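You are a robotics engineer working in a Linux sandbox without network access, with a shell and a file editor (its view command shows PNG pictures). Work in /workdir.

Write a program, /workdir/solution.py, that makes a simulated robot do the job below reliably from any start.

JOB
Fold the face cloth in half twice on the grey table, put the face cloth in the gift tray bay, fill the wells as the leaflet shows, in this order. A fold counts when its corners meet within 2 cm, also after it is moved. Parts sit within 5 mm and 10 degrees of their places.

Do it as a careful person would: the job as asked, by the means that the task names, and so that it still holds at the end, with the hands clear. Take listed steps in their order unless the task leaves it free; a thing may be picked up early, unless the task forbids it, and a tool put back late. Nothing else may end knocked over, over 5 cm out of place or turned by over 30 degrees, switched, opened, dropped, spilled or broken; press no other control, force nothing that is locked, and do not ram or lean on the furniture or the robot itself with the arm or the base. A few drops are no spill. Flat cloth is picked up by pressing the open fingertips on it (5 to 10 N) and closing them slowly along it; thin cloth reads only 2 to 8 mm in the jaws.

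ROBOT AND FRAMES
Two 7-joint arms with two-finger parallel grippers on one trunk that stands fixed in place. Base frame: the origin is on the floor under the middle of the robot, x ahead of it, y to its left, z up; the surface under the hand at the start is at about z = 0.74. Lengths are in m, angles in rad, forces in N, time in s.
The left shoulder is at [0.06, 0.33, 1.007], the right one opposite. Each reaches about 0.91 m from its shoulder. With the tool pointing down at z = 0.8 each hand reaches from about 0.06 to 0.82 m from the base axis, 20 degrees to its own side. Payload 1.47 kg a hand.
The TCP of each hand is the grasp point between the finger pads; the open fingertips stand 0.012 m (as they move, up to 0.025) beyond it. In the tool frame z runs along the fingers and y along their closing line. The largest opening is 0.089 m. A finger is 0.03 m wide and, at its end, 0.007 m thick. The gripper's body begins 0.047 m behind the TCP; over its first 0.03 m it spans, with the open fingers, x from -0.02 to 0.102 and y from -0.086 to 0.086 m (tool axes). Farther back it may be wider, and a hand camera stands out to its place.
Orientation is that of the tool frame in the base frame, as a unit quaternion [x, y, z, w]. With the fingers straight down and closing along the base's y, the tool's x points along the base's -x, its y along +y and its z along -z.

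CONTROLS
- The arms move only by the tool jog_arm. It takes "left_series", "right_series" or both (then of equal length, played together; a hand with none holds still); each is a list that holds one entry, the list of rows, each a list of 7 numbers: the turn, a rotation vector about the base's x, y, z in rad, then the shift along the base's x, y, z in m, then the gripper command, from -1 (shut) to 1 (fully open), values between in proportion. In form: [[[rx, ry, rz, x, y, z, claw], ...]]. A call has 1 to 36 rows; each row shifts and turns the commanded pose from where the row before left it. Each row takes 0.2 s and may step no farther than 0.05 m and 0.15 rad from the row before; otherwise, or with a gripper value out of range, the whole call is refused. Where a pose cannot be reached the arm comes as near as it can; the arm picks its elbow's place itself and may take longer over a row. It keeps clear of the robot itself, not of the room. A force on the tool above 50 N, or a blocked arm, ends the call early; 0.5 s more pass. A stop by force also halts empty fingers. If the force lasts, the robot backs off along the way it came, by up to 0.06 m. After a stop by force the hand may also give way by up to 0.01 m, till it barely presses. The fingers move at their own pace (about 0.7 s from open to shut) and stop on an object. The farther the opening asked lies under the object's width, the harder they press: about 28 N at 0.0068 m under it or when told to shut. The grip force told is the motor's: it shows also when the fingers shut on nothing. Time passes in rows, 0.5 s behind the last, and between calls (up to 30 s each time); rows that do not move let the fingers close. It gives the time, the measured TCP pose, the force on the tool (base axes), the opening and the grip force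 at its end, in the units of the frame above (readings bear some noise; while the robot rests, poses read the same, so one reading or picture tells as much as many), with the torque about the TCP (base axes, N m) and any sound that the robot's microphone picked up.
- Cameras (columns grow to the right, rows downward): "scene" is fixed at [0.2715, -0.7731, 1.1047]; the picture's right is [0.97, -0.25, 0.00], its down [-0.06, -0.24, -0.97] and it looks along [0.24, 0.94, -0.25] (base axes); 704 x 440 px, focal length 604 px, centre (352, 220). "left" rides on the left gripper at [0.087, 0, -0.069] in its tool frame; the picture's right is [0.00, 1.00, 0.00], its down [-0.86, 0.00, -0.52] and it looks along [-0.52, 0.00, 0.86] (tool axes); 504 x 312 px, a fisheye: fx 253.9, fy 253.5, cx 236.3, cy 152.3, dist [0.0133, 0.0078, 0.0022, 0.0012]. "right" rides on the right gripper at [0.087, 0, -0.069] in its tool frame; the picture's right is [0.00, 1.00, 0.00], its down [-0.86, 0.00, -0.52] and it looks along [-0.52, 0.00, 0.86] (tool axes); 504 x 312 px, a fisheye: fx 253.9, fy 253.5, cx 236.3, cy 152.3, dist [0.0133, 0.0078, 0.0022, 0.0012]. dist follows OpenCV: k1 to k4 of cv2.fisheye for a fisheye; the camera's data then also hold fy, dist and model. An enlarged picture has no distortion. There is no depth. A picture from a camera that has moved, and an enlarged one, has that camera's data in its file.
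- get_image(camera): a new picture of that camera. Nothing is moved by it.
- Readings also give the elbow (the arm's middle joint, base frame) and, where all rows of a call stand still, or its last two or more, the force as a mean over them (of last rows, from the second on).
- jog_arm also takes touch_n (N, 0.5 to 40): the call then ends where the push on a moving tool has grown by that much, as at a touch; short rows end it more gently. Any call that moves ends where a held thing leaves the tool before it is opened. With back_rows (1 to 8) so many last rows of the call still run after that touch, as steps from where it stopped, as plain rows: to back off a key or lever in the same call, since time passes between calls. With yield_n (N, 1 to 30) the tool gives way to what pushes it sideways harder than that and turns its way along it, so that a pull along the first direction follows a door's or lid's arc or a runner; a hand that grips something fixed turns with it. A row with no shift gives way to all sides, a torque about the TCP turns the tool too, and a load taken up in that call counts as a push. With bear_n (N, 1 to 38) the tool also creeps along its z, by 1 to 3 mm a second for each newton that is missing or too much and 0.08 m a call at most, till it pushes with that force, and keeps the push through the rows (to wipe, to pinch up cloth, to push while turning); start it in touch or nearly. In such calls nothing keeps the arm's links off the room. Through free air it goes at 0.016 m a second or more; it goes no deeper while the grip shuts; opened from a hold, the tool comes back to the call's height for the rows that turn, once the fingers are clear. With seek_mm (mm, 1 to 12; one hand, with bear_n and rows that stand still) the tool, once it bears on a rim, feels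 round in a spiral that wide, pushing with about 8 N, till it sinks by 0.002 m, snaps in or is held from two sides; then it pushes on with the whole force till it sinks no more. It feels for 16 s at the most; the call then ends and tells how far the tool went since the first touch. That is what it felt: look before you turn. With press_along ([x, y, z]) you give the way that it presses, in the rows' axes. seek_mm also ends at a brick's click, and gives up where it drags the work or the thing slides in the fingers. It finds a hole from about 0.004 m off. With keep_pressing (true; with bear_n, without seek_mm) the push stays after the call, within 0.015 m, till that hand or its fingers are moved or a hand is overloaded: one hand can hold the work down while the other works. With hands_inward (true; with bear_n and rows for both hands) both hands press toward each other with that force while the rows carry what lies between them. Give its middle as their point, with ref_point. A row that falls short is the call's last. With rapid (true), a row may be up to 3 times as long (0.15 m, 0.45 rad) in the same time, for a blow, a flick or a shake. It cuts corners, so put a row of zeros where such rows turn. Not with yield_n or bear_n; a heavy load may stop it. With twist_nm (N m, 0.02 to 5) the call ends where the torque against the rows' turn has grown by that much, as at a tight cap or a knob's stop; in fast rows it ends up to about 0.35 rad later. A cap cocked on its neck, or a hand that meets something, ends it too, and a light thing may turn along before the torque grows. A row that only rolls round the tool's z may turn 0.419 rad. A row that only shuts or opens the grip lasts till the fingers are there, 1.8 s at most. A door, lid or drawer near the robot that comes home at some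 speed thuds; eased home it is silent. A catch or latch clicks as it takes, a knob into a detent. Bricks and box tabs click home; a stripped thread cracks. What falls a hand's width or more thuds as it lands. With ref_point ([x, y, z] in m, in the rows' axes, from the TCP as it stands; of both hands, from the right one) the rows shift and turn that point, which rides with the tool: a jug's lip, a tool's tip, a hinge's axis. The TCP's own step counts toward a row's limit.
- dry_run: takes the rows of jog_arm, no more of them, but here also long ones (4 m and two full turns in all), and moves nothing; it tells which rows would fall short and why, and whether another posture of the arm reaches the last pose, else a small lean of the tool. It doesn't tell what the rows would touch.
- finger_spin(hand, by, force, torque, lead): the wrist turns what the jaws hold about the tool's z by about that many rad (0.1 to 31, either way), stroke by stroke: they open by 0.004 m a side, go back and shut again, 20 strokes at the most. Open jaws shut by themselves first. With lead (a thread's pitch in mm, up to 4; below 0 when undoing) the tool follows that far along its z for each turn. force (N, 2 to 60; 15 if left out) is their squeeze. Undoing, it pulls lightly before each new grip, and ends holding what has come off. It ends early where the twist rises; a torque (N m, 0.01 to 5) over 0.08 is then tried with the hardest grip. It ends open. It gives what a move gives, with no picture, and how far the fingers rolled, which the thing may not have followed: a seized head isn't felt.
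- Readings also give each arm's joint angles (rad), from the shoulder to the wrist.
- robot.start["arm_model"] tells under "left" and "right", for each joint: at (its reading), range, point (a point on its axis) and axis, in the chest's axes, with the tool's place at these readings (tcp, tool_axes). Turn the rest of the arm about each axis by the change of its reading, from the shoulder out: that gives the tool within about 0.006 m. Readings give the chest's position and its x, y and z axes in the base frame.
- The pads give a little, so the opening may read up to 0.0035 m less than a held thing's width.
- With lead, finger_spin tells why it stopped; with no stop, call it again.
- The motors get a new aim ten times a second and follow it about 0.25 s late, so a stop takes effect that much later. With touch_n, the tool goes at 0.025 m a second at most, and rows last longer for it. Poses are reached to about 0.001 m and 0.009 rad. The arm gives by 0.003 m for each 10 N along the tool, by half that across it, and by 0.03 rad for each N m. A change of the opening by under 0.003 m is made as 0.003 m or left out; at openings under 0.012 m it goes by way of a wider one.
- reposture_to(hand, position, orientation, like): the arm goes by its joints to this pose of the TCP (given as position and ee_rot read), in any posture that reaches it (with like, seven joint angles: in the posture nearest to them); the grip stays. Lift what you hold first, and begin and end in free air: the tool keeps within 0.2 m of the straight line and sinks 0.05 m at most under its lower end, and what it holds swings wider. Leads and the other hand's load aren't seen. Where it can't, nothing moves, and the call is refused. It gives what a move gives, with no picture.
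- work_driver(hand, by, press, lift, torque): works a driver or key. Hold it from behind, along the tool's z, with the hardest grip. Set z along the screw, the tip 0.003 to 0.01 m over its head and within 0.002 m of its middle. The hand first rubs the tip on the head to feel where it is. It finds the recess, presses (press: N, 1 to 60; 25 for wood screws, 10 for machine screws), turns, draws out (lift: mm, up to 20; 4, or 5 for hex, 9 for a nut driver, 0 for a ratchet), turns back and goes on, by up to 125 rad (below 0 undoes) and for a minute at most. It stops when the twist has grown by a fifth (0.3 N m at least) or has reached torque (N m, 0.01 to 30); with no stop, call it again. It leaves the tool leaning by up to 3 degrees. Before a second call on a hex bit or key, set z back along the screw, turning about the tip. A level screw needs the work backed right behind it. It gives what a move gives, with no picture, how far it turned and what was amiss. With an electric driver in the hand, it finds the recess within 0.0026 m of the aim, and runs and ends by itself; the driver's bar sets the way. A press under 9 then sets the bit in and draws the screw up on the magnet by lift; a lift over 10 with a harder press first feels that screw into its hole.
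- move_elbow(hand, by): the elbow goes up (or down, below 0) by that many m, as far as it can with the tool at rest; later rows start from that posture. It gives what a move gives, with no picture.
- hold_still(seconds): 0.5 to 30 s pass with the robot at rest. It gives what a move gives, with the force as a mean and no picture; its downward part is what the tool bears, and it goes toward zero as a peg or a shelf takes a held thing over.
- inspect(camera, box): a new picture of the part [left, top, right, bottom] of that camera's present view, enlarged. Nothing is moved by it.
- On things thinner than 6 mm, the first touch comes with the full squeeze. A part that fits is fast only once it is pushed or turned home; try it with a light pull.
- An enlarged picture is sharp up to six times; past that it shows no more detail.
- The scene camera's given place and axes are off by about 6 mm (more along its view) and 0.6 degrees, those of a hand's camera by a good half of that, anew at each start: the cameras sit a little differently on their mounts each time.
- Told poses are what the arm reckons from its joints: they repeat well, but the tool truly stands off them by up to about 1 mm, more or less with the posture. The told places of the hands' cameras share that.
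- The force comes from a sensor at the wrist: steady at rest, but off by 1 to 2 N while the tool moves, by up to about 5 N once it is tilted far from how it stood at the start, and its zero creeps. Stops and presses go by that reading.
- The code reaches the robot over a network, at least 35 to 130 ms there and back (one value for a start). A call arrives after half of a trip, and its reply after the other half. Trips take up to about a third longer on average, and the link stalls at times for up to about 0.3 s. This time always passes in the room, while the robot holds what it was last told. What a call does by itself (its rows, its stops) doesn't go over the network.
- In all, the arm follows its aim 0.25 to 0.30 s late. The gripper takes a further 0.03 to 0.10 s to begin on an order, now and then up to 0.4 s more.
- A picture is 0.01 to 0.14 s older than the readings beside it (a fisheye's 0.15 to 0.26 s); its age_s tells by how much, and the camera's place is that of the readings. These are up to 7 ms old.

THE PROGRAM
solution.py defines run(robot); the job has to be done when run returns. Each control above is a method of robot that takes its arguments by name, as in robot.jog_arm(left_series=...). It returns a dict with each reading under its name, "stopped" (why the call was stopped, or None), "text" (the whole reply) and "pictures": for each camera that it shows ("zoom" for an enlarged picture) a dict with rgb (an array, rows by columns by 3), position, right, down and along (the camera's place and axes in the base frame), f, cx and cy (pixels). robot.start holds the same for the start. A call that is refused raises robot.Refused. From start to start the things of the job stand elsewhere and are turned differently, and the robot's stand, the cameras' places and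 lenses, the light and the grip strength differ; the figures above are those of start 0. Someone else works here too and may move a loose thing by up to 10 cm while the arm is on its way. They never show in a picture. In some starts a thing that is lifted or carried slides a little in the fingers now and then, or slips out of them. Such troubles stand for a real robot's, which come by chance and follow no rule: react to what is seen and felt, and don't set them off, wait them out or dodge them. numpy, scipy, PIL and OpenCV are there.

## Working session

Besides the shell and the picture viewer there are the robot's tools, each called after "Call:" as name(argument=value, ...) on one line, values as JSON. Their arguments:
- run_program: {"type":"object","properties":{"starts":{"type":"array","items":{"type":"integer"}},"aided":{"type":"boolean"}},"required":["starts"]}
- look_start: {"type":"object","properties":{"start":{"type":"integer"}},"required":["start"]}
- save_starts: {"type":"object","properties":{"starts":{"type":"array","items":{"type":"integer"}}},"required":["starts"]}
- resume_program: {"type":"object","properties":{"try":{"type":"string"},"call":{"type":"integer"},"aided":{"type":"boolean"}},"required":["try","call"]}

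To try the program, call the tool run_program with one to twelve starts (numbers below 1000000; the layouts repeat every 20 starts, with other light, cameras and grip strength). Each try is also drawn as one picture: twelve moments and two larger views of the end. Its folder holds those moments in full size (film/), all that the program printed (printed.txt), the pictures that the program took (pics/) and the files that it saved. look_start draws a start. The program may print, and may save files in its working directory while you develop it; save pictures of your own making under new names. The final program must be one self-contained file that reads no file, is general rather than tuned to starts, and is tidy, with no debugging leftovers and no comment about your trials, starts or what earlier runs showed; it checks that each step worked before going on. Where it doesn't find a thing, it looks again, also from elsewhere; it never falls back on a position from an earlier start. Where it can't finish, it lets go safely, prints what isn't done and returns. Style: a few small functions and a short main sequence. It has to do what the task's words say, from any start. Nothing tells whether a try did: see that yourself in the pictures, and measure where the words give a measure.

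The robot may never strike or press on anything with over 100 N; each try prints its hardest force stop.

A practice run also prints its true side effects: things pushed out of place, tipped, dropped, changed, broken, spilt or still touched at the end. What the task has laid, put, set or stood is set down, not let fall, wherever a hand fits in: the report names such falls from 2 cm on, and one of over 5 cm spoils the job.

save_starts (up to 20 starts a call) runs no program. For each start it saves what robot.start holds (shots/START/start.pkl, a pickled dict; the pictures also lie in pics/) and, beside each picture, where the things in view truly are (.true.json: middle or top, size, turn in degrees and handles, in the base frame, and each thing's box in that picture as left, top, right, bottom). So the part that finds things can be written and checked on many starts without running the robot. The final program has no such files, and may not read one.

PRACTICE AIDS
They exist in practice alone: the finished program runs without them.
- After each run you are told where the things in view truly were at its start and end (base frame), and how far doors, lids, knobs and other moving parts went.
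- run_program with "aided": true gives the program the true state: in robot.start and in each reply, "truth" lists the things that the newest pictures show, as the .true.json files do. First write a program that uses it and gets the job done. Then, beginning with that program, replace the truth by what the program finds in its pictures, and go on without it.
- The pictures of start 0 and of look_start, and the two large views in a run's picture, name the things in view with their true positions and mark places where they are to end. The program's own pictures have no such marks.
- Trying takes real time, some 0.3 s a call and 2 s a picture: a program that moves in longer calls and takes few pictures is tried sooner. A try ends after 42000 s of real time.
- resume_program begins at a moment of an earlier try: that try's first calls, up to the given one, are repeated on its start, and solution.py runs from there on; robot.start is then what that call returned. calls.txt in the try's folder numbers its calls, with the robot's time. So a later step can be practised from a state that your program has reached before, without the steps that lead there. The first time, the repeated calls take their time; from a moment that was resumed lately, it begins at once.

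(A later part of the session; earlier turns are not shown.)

```bash
cd /workdir; cat src/e_stray.py; cat t45.py; cat t43.py; cat runs/030_start120/solution.py
```

```text
# ---------------------------------------------------------------- seeing a part that fell

Stray = namedtuple("Stray", "kind middle axis")  # the axis runs from the foot to the top


def kind_map(picture, kind, known):
    """Per pixel: the colour's logarithm, and whether it is that of such a part's body and of its cap; nan on known parts."""
    hue, saturation, brightness = cv2.split(cv2.cvtColor(np.nan_to_num(picture["rgb"]), cv2.COLOR_RGB2HSV))
    table = np.percentile(brightness[saturation < 0.2], 65)
    body = cap = (saturation < 0.2) & (brightness > min(1.2 * table, (table + 230) / 2))
    if kind == "vial":
        body, cap = 0.7 * body + (is_brown(hue, saturation, brightness) & (saturation > 0.6)), brightness < 0.55 * table
    elif kind != "balm":
        body = cap = is_soap(kind, hue, saturation)
    layers = np.dstack([np.log(picture["rgb"] + 10), body, cap]).astype(np.float32)
    layers[np.isnan(picture["rgb"][..., 0])] = np.nan
    bodies = [at_height(at, (TABLE + top) / 2) + rims(radius + 2 * MM, top - TABLE) for at, radius, top in known]
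    return without(dict(picture, rgb=layers), bodies)


def read(picture, points):
    """What a picture holds at points in space; nan outside it."""
    uv, (rows, columns) = np.rint(pixels(picture, points)).astype(int), picture["rgb"].shape[:2]
    inside = (uv >= 0).all(-1) & (uv < [columns, rows]).all(-1)
    return np.where(inside[..., None], picture["rgb"][uv[..., 1] % rows, uv[..., 0] % columns], np.nan)


def likeness(maps, shape, middles, axes, slack):
    """For many poses of a part, how well (up to 1) its outline and colours agree with the pictures."""
    levels = np.r_[np.tile(np.linspace(0.05, 0.95, 8), 2), np.zeros(5), np.ones(5)][:, None]
    arc = np.radians([30, 60, 90, 120, 150])
    around = np.r_[np.zeros(8), np.full(8, np.pi), -arc, arc][:, None]
    radii, scores = np.where(levels < 0.76, shape.width / 2, shape.top), []
    for picture in maps:
        sight = middles - picture["position"]
        side = unit(np.cross(axes, sight))
        outer = np.cross(side, axes) * -np.sign((axes * sight).sum(-1, keepdims=True))
        spokes = np.cos(around) * side[:, None] + np.sin(around) * outer[:, None]
        core, inner, beyond = (read(picture, middles[:, None] + (levels - 0.5) * (shape.height + 2 * grown) * axes[:, None]
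                                    + (radii + grown) * spokes) for grown in (-6 * MM, -slack, slack))
        colour = np.where(levels[:, 0] < 0.76, core[..., 3], core[..., 4]) * (1 - 0.7 * beyond[..., 3])
        edge = dist(inner[..., :3], beyond[..., :3])
        scores.append(np.nan_to_num(colour * (edge + 0.05) / (edge + 0.3), nan=0.2).mean(1))
    return np.mean(scores, 0)


def half_height(shape, axes):
    """How far a part reaches below its middle."""
    return abs(axes[..., 2]) * shape.height / 2 + dist(axes[..., :2], 0) * shape.width / 2


def fit_stray(pictures, kind, xy, known):
    """The pose of a part that lies anyhow at one of some places, off the `known` parts; and how well it fits."""
    shape, maps, chance = SHAPES[kind], [kind_map(picture, kind, known) for picture in pictures], np.random.default_rng(0)
    middles = np.vstack([at_height(xy, TABLE + z) for z in np.arange(0.009, 0.07, 0.005)])
    shown = np.array([read(picture, middles)[:, 3] for picture in maps])
    middles = middles[((shown > 0).sum(0) >= 2) & ~(shown == 0).any(0)]
    if not len(middles):
        return None, 0
    middles, axes = chance.choice(middles, 3000), chance.normal(size=(3000, 3))
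    for spread in np.geomspace(0.5, 0.02, 14):
        axes = unit(axes)
        middles[:, 2] = np.maximum(middles[:, 2], TABLE + half_height(shape, axes))
        scores = likeness(maps, shape, middles, axes, (1 + 5 * spread) * MM)
        best = np.argsort(-scores)[:100]
        stray = Stray(kind, middles[best[0]], axes[best[0]])
        middles, axes = (np.tile(kept[best], (12, 1)) + np.r_[np.zeros((100, 3)), chance.normal(0, size * spread, (1100, 3))]
                         for kept, size in ((middles, 0.014), (axes, 0.8)))
        axes[-200:] *= -1
    return stray, scores.max()


def sight_stray(scene, kind, spot):
    """A part near a spot that is not among the known ones, and how well it shows. It may stand on the foam or the cloth."""
    pictures, shape, known = scene.all_round(spot), SHAPES[kind], scene.standing()
    for ground in [TABLE + 0.022] if shape is SOAP else [TABLE, FOAM]:
        for part in find_parts(pictures, grid(spot, 0.11), ground=ground):
            new = all(dist(part.at, at) > 0.012 for at, _, _ in known)
            if part.kind == kind and new and (shape is not SOAP or scene.off_cloth(part.at) < 0.01):
                return Stray(kind, at_height(part.at, ground + shape.height / 2), UP), 1
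    xy = grid(spot, 0.1)[::3, ::3].reshape(-1, 2)
    return fit_stray(pictures, kind, xy[xy[:, 0] < scene.tray[0] + 0.125], known)


def find_stray(scene, kind, near):
    """Looks for a part that is astray round a place, then further and further from it. None if there is none."""
    scene.arms.asked["right"] = OPEN
    spots = [np.array([x, scene.tray[1] + y]) for x in scene.edge + np.array([0.08, 0.22, 0.36]) for y in np.arange(-0.16, 0.5, 0.16)]
    for spot in [near, *sorted(spots, key=lambda spot: dist(spot, near))]:
        stray, score = sight_stray(scene, kind, spot)
        if score > 0.35 and dist(stray.middle[:2], spot) > 0.06:
            stray, score = sight_stray(scene, kind, stray.middle[:2])
        if score > (0.53 if SHAPES[kind] is SOAP else 0.45):
            return stray
    return None


def shows_boss(picture, xy):
    """Whether the soap at a place shows the raised middle of its top side."""
    return roundness([picture], grid(xy, 0.03), TABLE + SOAP.height, 0.0075)[26:35, 26:35].max() > 0.25


def cap_side(picture, middle, axis):
    """1 if a lying balm's cap lies toward `axis`, else -1: the cap's edge shows as a thin dark line."""
    strip = grid((0, 0), (0.024, 0.005))
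    light = colours(picture, middle[:2] + strip[..., :1] * axis[:2] + strip[..., 1:] * toward(heading(axis) + 90), TABLE + BALM.width)
    line = np.median(cv2.morphologyEx(light.mean(2), cv2.MORPH_BLACKHAT, np.ones((5, 1))), 1)
    return 1 if line[-12:-3].max() > line[3:12].max() else -1


def settled(scene, stray):
    """The exact pose of a part that stands or lies on the bare table; None if it leans or rests on something."""
    shape = SHAPES[stray.kind]
    axis = UP * np.sign(stray.axis[2]) if abs(stray.axis[2]) > 0.7 else unit(stray.axis * [1, 1, 0])
    middle = at_height(stray.middle[:2], TABLE + half_height(shape, axis))
    if off_tray(scene.tray, middle[:2]) < shape.width / 2 or axis @ stray.axis < 0.85 or stray.middle[2] > middle[2] + 0.01:
        return None
    picture = scene.arms.look("right", middle + half_height(shape, axis) * UP, 20, 0.17, 0.05)
    if shape is SOAP and axis[2]:
        if circle(picture, middle[:2], TABLE + shape.height, shape.width / 2 - 0.7 * MM) is None:
            return None
        axis = UP if shows_boss(picture, middle[:2]) else -UP
    elif shape is BALM:
        axis = UP if axis[2] else axis * cap_side(picture, middle, axis)
    return Stray(stray.kind, middle, axis)


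# ---------------------------------------------------------------- putting a fallen part right

TURNING_LEANS = np.linspace(-30, 60, 7)


def turning_points(facing):
    """The low points that hand, camera and part sweep in tipping the part over, from its place on the table."""
    body = [[x, y, -back] for x in np.arange(-0.03, 0.12, 0.028) for y in np.arange(-0.07, 0.08, 0.02)
            for back in np.arange(0.07, 0.18, 0.025) if x < 0.04 or abs(y) < 0.04]
    turns = [tool(facing, lean) for lean in TURNING_LEANS]
    part = [rims(0.012, length, tool(facing)[:, 0]) for length in (0, 0.04, 0.08)]
    points = np.vstack([np.r_[finger_points(turn, 0.055), body @ turn.T] for turn in turns] + part)
    return points[points[:, 2] < 0.07] + 0.012 * UP


def turning_reach(xy, facing):
    turns = [tool(facing, lean) for lean in TURNING_LEANS[[0, -1]]]
    return all(in_reach("right", tips_at(xy, TABLE, turn), turn, 0.02) for turn in turns)


def turning_facing(scene, stray):
    """A facing with which a part can be tipped over where it lies, or None."""
    xy = stray.middle[:2]
    facings = (90, 75, 105) if stray.axis[2] else [heading(stray.axis) % 180]
    return next((facing for facing in facings if abs(facing - 90) < 40 and xy[0] > scene.edge + 0.04 and turning_reach(xy, facing)
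                 and scene.room(at_height(xy, TABLE) + turning_points(facing)) > 0.004), None)


def turning_place(scene):
    """The place for tipping a part over with the fewest others in the way, and the zone that has to be clear for it."""
    points = turning_points(90)
    swept = {shape.height: KDTree(points[points[:, 2] < shape.height + 0.01, :2]) for shape in SHAPES.values()}

    def zone(place):
        return lambda xy, shape: swept[shape.height].query(xy - place)[0] - shape.width / 2 - 0.012

    places = grid((scene.edge + 0.085, scene.tray[1] + 0.05), (0.025, 0.12))[::12, ::12].reshape(-1, 2)
    place = min(places, key=lambda at: len(in_way(scene, zone(at))) + 9 * (not turning_reach(at, 90)) - at[0])
    return place, zone(place)


def reach_down(arms, shape, tips, turn):
    """Brings the open fingers round a part with their tips at a point, or as low as they get."""
    opening, grasp = shape.width + 0.018, tips - turn[:, 2] * tip_length(shape.width)
    arms.travel(right=Via(at_height(grasp[:2], TABLE + 0.14), turn, opening))
    arms.move({"right": [Via(at_height(grasp[:2], max(grasp[2] + 0.04, TABLE + 0.1)), turn), Via()]})
    if arms.move({"right": [Via(grasp, turn)]}, touch_n=3):
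        arms.move({"right": [Via(arms.pose("right")[0] + (MM + tip_length(shape.width) - tip_length(opening)) * UP)]})


def grip(arms, shape, middle):
    """Closes the fingers on a part. Gives its middle in the tool frame, or None."""
    arms.move({"right": [Via(opening=0.0), Via()]})
    tcp, turn = arms.pose("right")
    return (middle - tcp) @ turn * [1, 0, 1] if holds(arms, shape) else None


def best_hold(scene, stray, chance):
    """The place of the fingertips and the turn that take a part across its axis with much room; not always the same."""
    shape, upright = SHAPES[stray.kind], abs(stray.axis[2]) > 0.75
    depth = 0.003 if shape is SOAP else 0.0 if upright else shape.width / 2 + 0.003

    def hold(facing, shift):
        turn = tool(facing, min(least_lean("right", stray.middle[:2], TABLE + 0.03, facing), 30))
        turn = within_reach("right", Via(tips_at(stray.middle[:2], TABLE + 0.02, turn), turn), stray.middle).turn
        tips = stray.middle + shift * stray.axis + 0.015 * turn[2, 0] * at_height(toward(facing), 1)
        room = scene.room(tips + finger_points(turn, shape.width + 0.018))
        merit = min(room, 0.006) - 0.1 * abs(shift) - 0.02 * turn[2, 2] - 2e-5 * abs(facing - 40) + 0.002 * chance.random()
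        return merit, tips - depth * UP, turn

    facings = range(-70, 121, 10) if upright else [f for f in heading(stray.axis) + np.arange(-360, 361, 180) if -70 < f < 130]
    shifts = (0,) if upright or shape is SOAP else (-0.02, -0.01, 0, 0.01 * (shape is BALM))
    return max((hold(facing, shift) for facing in facings for shift in shifts), key=lambda way: way[0])[1:]


def move_aside(scene, stray, chance, place=None):
    """Takes a part as it lies and lays it on the turning place, or else on a free spot. Gives where it is let go."""
    arms, shape = scene.arms, SHAPES[stray.kind]
    tips, turn = best_hold(scene, stray, chance)
    facing, lean = facing_and_lean(turn)
    if shape is not SOAP:
        slope = np.degrees(np.arctan2(stray.axis[2], stray.axis[:2] @ toward(facing)))
        lean = np.clip(lean - ((slope + 45) % 90 - 45), -20, 50)
    xy, facing = free_spot(scene, stray.kind, stray.middle[:2], lean) if place is None else (place, 90)
    reach_down(arms, shape, tips, turn)
    middle = grip(arms, shape, stray.middle)
    if middle is not None:
        turns = turns_to(arms, tool(facing, lean), 8 + int(dist(xy, stray.middle[:2]) / 0.022))
        load = np.r_[finger_points(turn, shape.width) + tips - stray.middle, rims(shape.width / 2, shape.height, stray.axis)] @ turn
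        route = low_route(scene, np.array([load @ t.T for t in turns]), stray.middle[:2], xy)
        way = [foot_at(middle, at[:2], at[2] + 0.012, t) for at, t in zip(route, turns)]
        if follow(scene, shape, middle, [Via(arms.pose("right")[0] + 0.02 * UP)] + way):
            arms.move({"right": [foot_at(middle, xy, TABLE, turns[-1])]}, touch_n=3)
    let_go(arms, shape)
    return stray.middle[:2] if middle is None else foot_place(arms, middle)[:2]


def tip_over(scene, stray, facing):
    """Stands a part up by quarter turns about the closing line. Between two of them it rests within the loose fingers."""
    arms, shape, xy = scene.arms, SHAPES[stray.kind], stray.middle[:2]
    way = 1 if stray.axis[2] or stray.axis[:2] @ toward(facing) > 0 else -1
    turns, ahead = [tool(facing, lean) for lean in TURNING_LEANS[::way]], way * at_height(toward(facing), 0)
    heights = [half_height(shape, axis) for axis in ((-UP, ahead, UP) if stray.axis[2] else (ahead, UP))]
    for stroke, (before, after) in enumerate(zip(heights, heights[1:])):
        below, behind = np.minimum(np.array([before, after]) - 0.002 - 0.015 * abs(np.array(turns)[[0, -1], 2, 0]), 0.01)
        tips = at_height(xy, TABLE + before - below) - behind * ahead
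        if stroke == 0:
            reach_down(arms, shape, tips, turns[0])
        else:
            back = [Via(tips_at(tips[:2], TABLE + 0.003, turn, shape.width), turn) for turn in turns[::-1]]
            arms.move({"right": [Via(opening=shape.width + 0.008), Via(), *back, Via()]})
        middle = grip(arms, shape, at_height(xy, TABLE + before))
        if middle is None:
            break
        arc = [foot_at(middle, xy, TABLE + 0.007 + before * np.cos(angle) + after * np.sin(angle), turn)
               for angle, turn in zip(np.linspace(0, np.pi / 2, len(turns)), turns)]
        if not follow(scene, shape, middle, arc):
            break
        arms.move({"right": [Via(arc[-1].tcp - 0.012 * UP, arc[-1].turn)]}, touch_n=2)
    let_go(arms, shape)


def stand_up(scene, kind, near):
    """Finds a part that is astray and takes the step that is due, till it stands upright on the table."""
    chance = np.random.default_rng(int(scene.arms.now["time"]))
    for _ in range(8):
        stray = find_stray(scene, kind, near)
        if stray is None:
            return
        near, level = stray.middle[:2], settled(scene, stray)
        facing, (place, zone) = level and turning_facing(scene, level), turning_place(scene)
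        if level and level.axis[2] > 0:
            return scene.parts.append(Part(kind, level.middle[:2]))
        if facing:
            tip_over(scene, level, facing)
        elif not level and abs(stray.axis[2]) > 0.75:
            near = move_aside(scene, stray, chance)
        elif not in_way(scene, zone):
            near = move_aside(scene, level or stray, chance, place)
        else:
            scene.fallen = [stray]
            cleared, scene.fallen = clear_away(scene, zone), []
            if not cleared:
                return


def tidy_up(scene):
    """Looks at everything afresh, and at soaps in new places closely. Parts astray are found and stood on the table."""
    known = scene.parts
    scene.note_tray()
    scene.note_wells()
    scene.note_parts(scene.overview())
    for part in scene.parts:
        if SHAPES[part.kind] is SOAP and all(part.kind != old.kind or dist(part.at, old.at) > 0.012 for old in known):
            level = settled(scene, Stray(part.kind, at_height(part.at, TABLE), UP))
            if level is None or level.axis[2] < 0:
                scene.parts, scene.lost = [p for p in scene.parts if p is not part], part.at
    for kind in scene.missing():
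        stand_up(scene, kind, scene.front if scene.lost is None else scene.lost)
import glob,re,sys,pickle,numpy as np, prog as P
from scipy.spatial.transform import Rotation as R
np.set_printoptions(suppress=True,linewidth=200)
for d in sorted(sum([glob.glob('runs/%s_start*'%r) for r in sys.argv[1:]],[])):
    L=[l for l in open(d+'/log.txt') if ' cloth folds' in l]
    i=[k for k,l in enumerate(L) if 'folds 1 rag 0' in l]
    if not i: continue
    n=int(L[i[-1]].split()[0]); files=[f for f in sorted(glob.glob(d+'/pic_*.pkl')) if int(f[-7:-4])<=n][-5:]
    data=[pickle.load(open(f,'rb')) for f in files]
    cs=[np.array([t for t in tr if t['name']=='face cloth'][0]['own_corners']) for _,tr,_ in data]
    pose=lambda now,h:(np.array(now[h+'_position']),R.from_quat(now[h+'_ee_rot']).as_matrix())
    f=lambda v:'('+','.join('%3.0f'%x for x in v)+')'
    s=d[5:].replace('_start',' ').ljust(8); now=data[2][2]
    for h,k in(('right',0),('left',1)):
        p=data[k][0]; p['rgb']=p['rgb'].astype(np.float32); at=p['point'][:2]
        c=P.corner_near(P.cloth_outline(p,at,.1),at,.02)
        t0,T0=pose(data[k][2],h); t,T=pose(now,h); tip=t+T[:,2]*.0245
        j=np.linalg.norm(cs[2]-tip,axis=1).argmin(); lo=[m for m in range(4) if (m-j)%2 and cs[2][m,2]<.76]; lo=min(lo,key=lambda m:cs[2][m,2])
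        fa=P.facing_and_lean(T0)[0]
        s+=' %s f%3.0f '%(h[0],fa)+('none' if c is None else 'askew %3.0f err%s'%(P.wrap(c.inward-fa-(90 if h=='right' else -90)),f((c.at-cs[k][j,:2])@np.array([P.toward(fa),P.toward(fa+90)]).T*1000)))+' held%s res%s |'%(f((cs[2][j]-tip)@T*1000),f((cs[4][j]-cs[4][lo])[:2]*1000))
    print(s)
import glob,re,sys,pickle,numpy as np, prog as P
np.set_printoptions(suppress=True,linewidth=200)
rows=[]
for d in sorted(sum([glob.glob('runs/%s_start*'%r) for r in sys.argv[1:]],[])):
    L=[l for l in open(d+'/log.txt') if ' cloth folds' in l]
    def load(l):
        n=int(l.split()[0]); p,tr,now=pickle.load(open(d+'/pic_%03d.pkl'%n,'rb')); p['rgb']=p['rgb'].astype(np.float32)
        return n,p,np.array([t for t in tr if t['name']=='face cloth'][0]['own_corners'])
    i=[k for k,l in enumerate(L) if 'folds 1 rag 0' in l]
    if not i or i[-1]+1>=len(L): continue
    n,p,c=load(L[i[-1]]); o=P.cloth_outline(p,p['point'][:2],.27,P.TABLE+.01); s=P.as_cloth(p,o,90)
    A=np.array([P.toward(s.along-90),P.toward(s.along)]); q=(c[:,:2]-s.middle)@A.T*1000
    n2,p2,c2=load(L[i[-1]+1]); q2=(c2[:,:2]-s.middle)@A.T*1000
    # order: bottom-left, bottom-right, top-right, top-left
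    left=np.argsort(-q[:,1])[:2]; bl=left[c2[left,2].argmin()]; tl=left[c2[left,2].argmax()]
    br=[k for k in range(4) if k not in left and (k-bl)%2][0]; tr=6-bl-tl-br
    n3,p3,c3=load(L[-1]); e=(c3[:,:2]-c3[bl,:2])*1000
    w=[re.search(r'left_width: ([\d.]+)',l) for l in open(d+'/texts.txt') if n<int(l.split()[0])<n2 and 'bear_n' in l]
    f=lambda v:'(%3.0f,%3.0f)'%tuple(v)
    sp=np.linalg.norm(e[:,None]-e[None],axis=2).max()
    print(d[5:].replace('_start',' ').ljust(8),'L%3.0f W%3.0f a%3.0f'%(s.length*1000,s.width*1000,s.along),'BL',f(q[bl]),'BR',f(q[br]),'Lf',f(q[tl]-q[bl]),'R',f(q[tr]-q[br]),'w',[round(float(x[1])*1000,1) for x in w],'| BLmv',f(q2[bl]-q[bl]),'top',f(q2[br]-q2[bl]),'3rd',f(q2[tr]-q2[bl]),'2nd',f(q2[tl]-q2[bl]),'| end',f(e[br]),f(e[tr]),f(e[tl]),'%.0f'%sp)
import sys; sys.path.insert(0,'/workdir')
import functools, traceback
import prog as P, dev
from dev import *
from prog import *
def run(robot):
    spy=Spy(robot); s=start_no(); spy.cap=300
    keep_pictures(P,spy); watch_cloth(P,spy); watch_strays(P,spy)
    lc=P.look_at_cloth
    def look(scene,near,along):
        c=lc(scene,near,along); log('%d t=%.0f cloth folds %d rag %d L%d W%d a%d |'%(spy.n,spy.t,c.folds,c.ragged,c.length*1000,c.width*1000,c.along),cstr(spy,spy.O),'edge %.1f'%((scene.edge-spy.O[0])*1000))
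        if c.middle[1]<spy.O[1]-.15: raise Cap()
        return c
    P.look_at_cloth=look
    trace(P,spy,'second_fold smooth take_open_side',args=False)
    def stage(arms,name):
        tcp,turn=arms.pose('left'); zoom(P,spy,tcp+[0,0,.0],.14); c=cloth_truth(spy); tip=tcp+turn[:,2]*.0245
        log('  ST',name,spy.n,'w%.1f'%(arms.width('left')*1000),'tip',np.rint((tip-[*spy.O,.74])*1000).astype(int),'|',' '.join('%d,%d,%d'%tuple(np.rint((q-tip)*1000)) for q in c) if c is not None else 'none')
    def lay_in_bay(scene):
        arms, here = scene.arms, scene.arms.pose("left")[0][:2]
        def over_bay(along, height, roll):
            xy = on_tray(scene.tray, np.add(BAY_MIDDLE, (0, along)))
            return within_reach("left", lower_finger_at(xy, height, tool(scene.tray[2], 0, roll)), at_height(xy, TABLE + height))
        stage(arms,'clamp')
        way = [lower_finger_at(here + [ahead, 0], height, tool(90, 0, roll)) for ahead, height, roll in ((0.025, 0.04, 50), (0.055, 0.095, 35), (0.1, 0.15, 20))]
        arms.move({'left':way},step=.03); stage(arms,'lift')
        arms.move({'left':[over_bay(*station) for station in ((0.22, 0.15, 20), (-0.055, 0.145, 25), (-0.055, 0.145, 25))]},step=.03); stage(arms,'hang')
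        stations = ((-0.055, 0.115, 28), (-0.03, 0.095, 37), (0.005, 0.065, 46), (0.031, 0.04, 50), (0.036, 0.028, 50))
        arms.move({"left": [over_bay(*station) for station in stations] + [Via()]}, step=0.025); stage(arms,'laid')
        tcp, turn = arms.pose("left")
        free = tcp + 0.013 * turn[:, 1]
        arms.move({"left": [Via(free, None, 0.036), Via()]}, step=0.02); stage(arms,'open')
        if s%2:
            out=free+at_height(.035*toward(scene.tray[2]+90),-.003)
            arms.move({"left": [Via(out), Via(out - 0.02 * turn[:, 2] + 0.06 * UP)]}, step=0.02)
        else: arms.move({"left": [Via(free - 0.05 * turn[:, 2]), Via(free - 0.06 * turn[:, 2] + 0.06 * UP)]}, step=0.02)
    P.lay_in_bay=lay_in_bay
    try: P.run(spy)
    except Cap: log('CAP')
    except Exception: log(traceback.format_exc())
```

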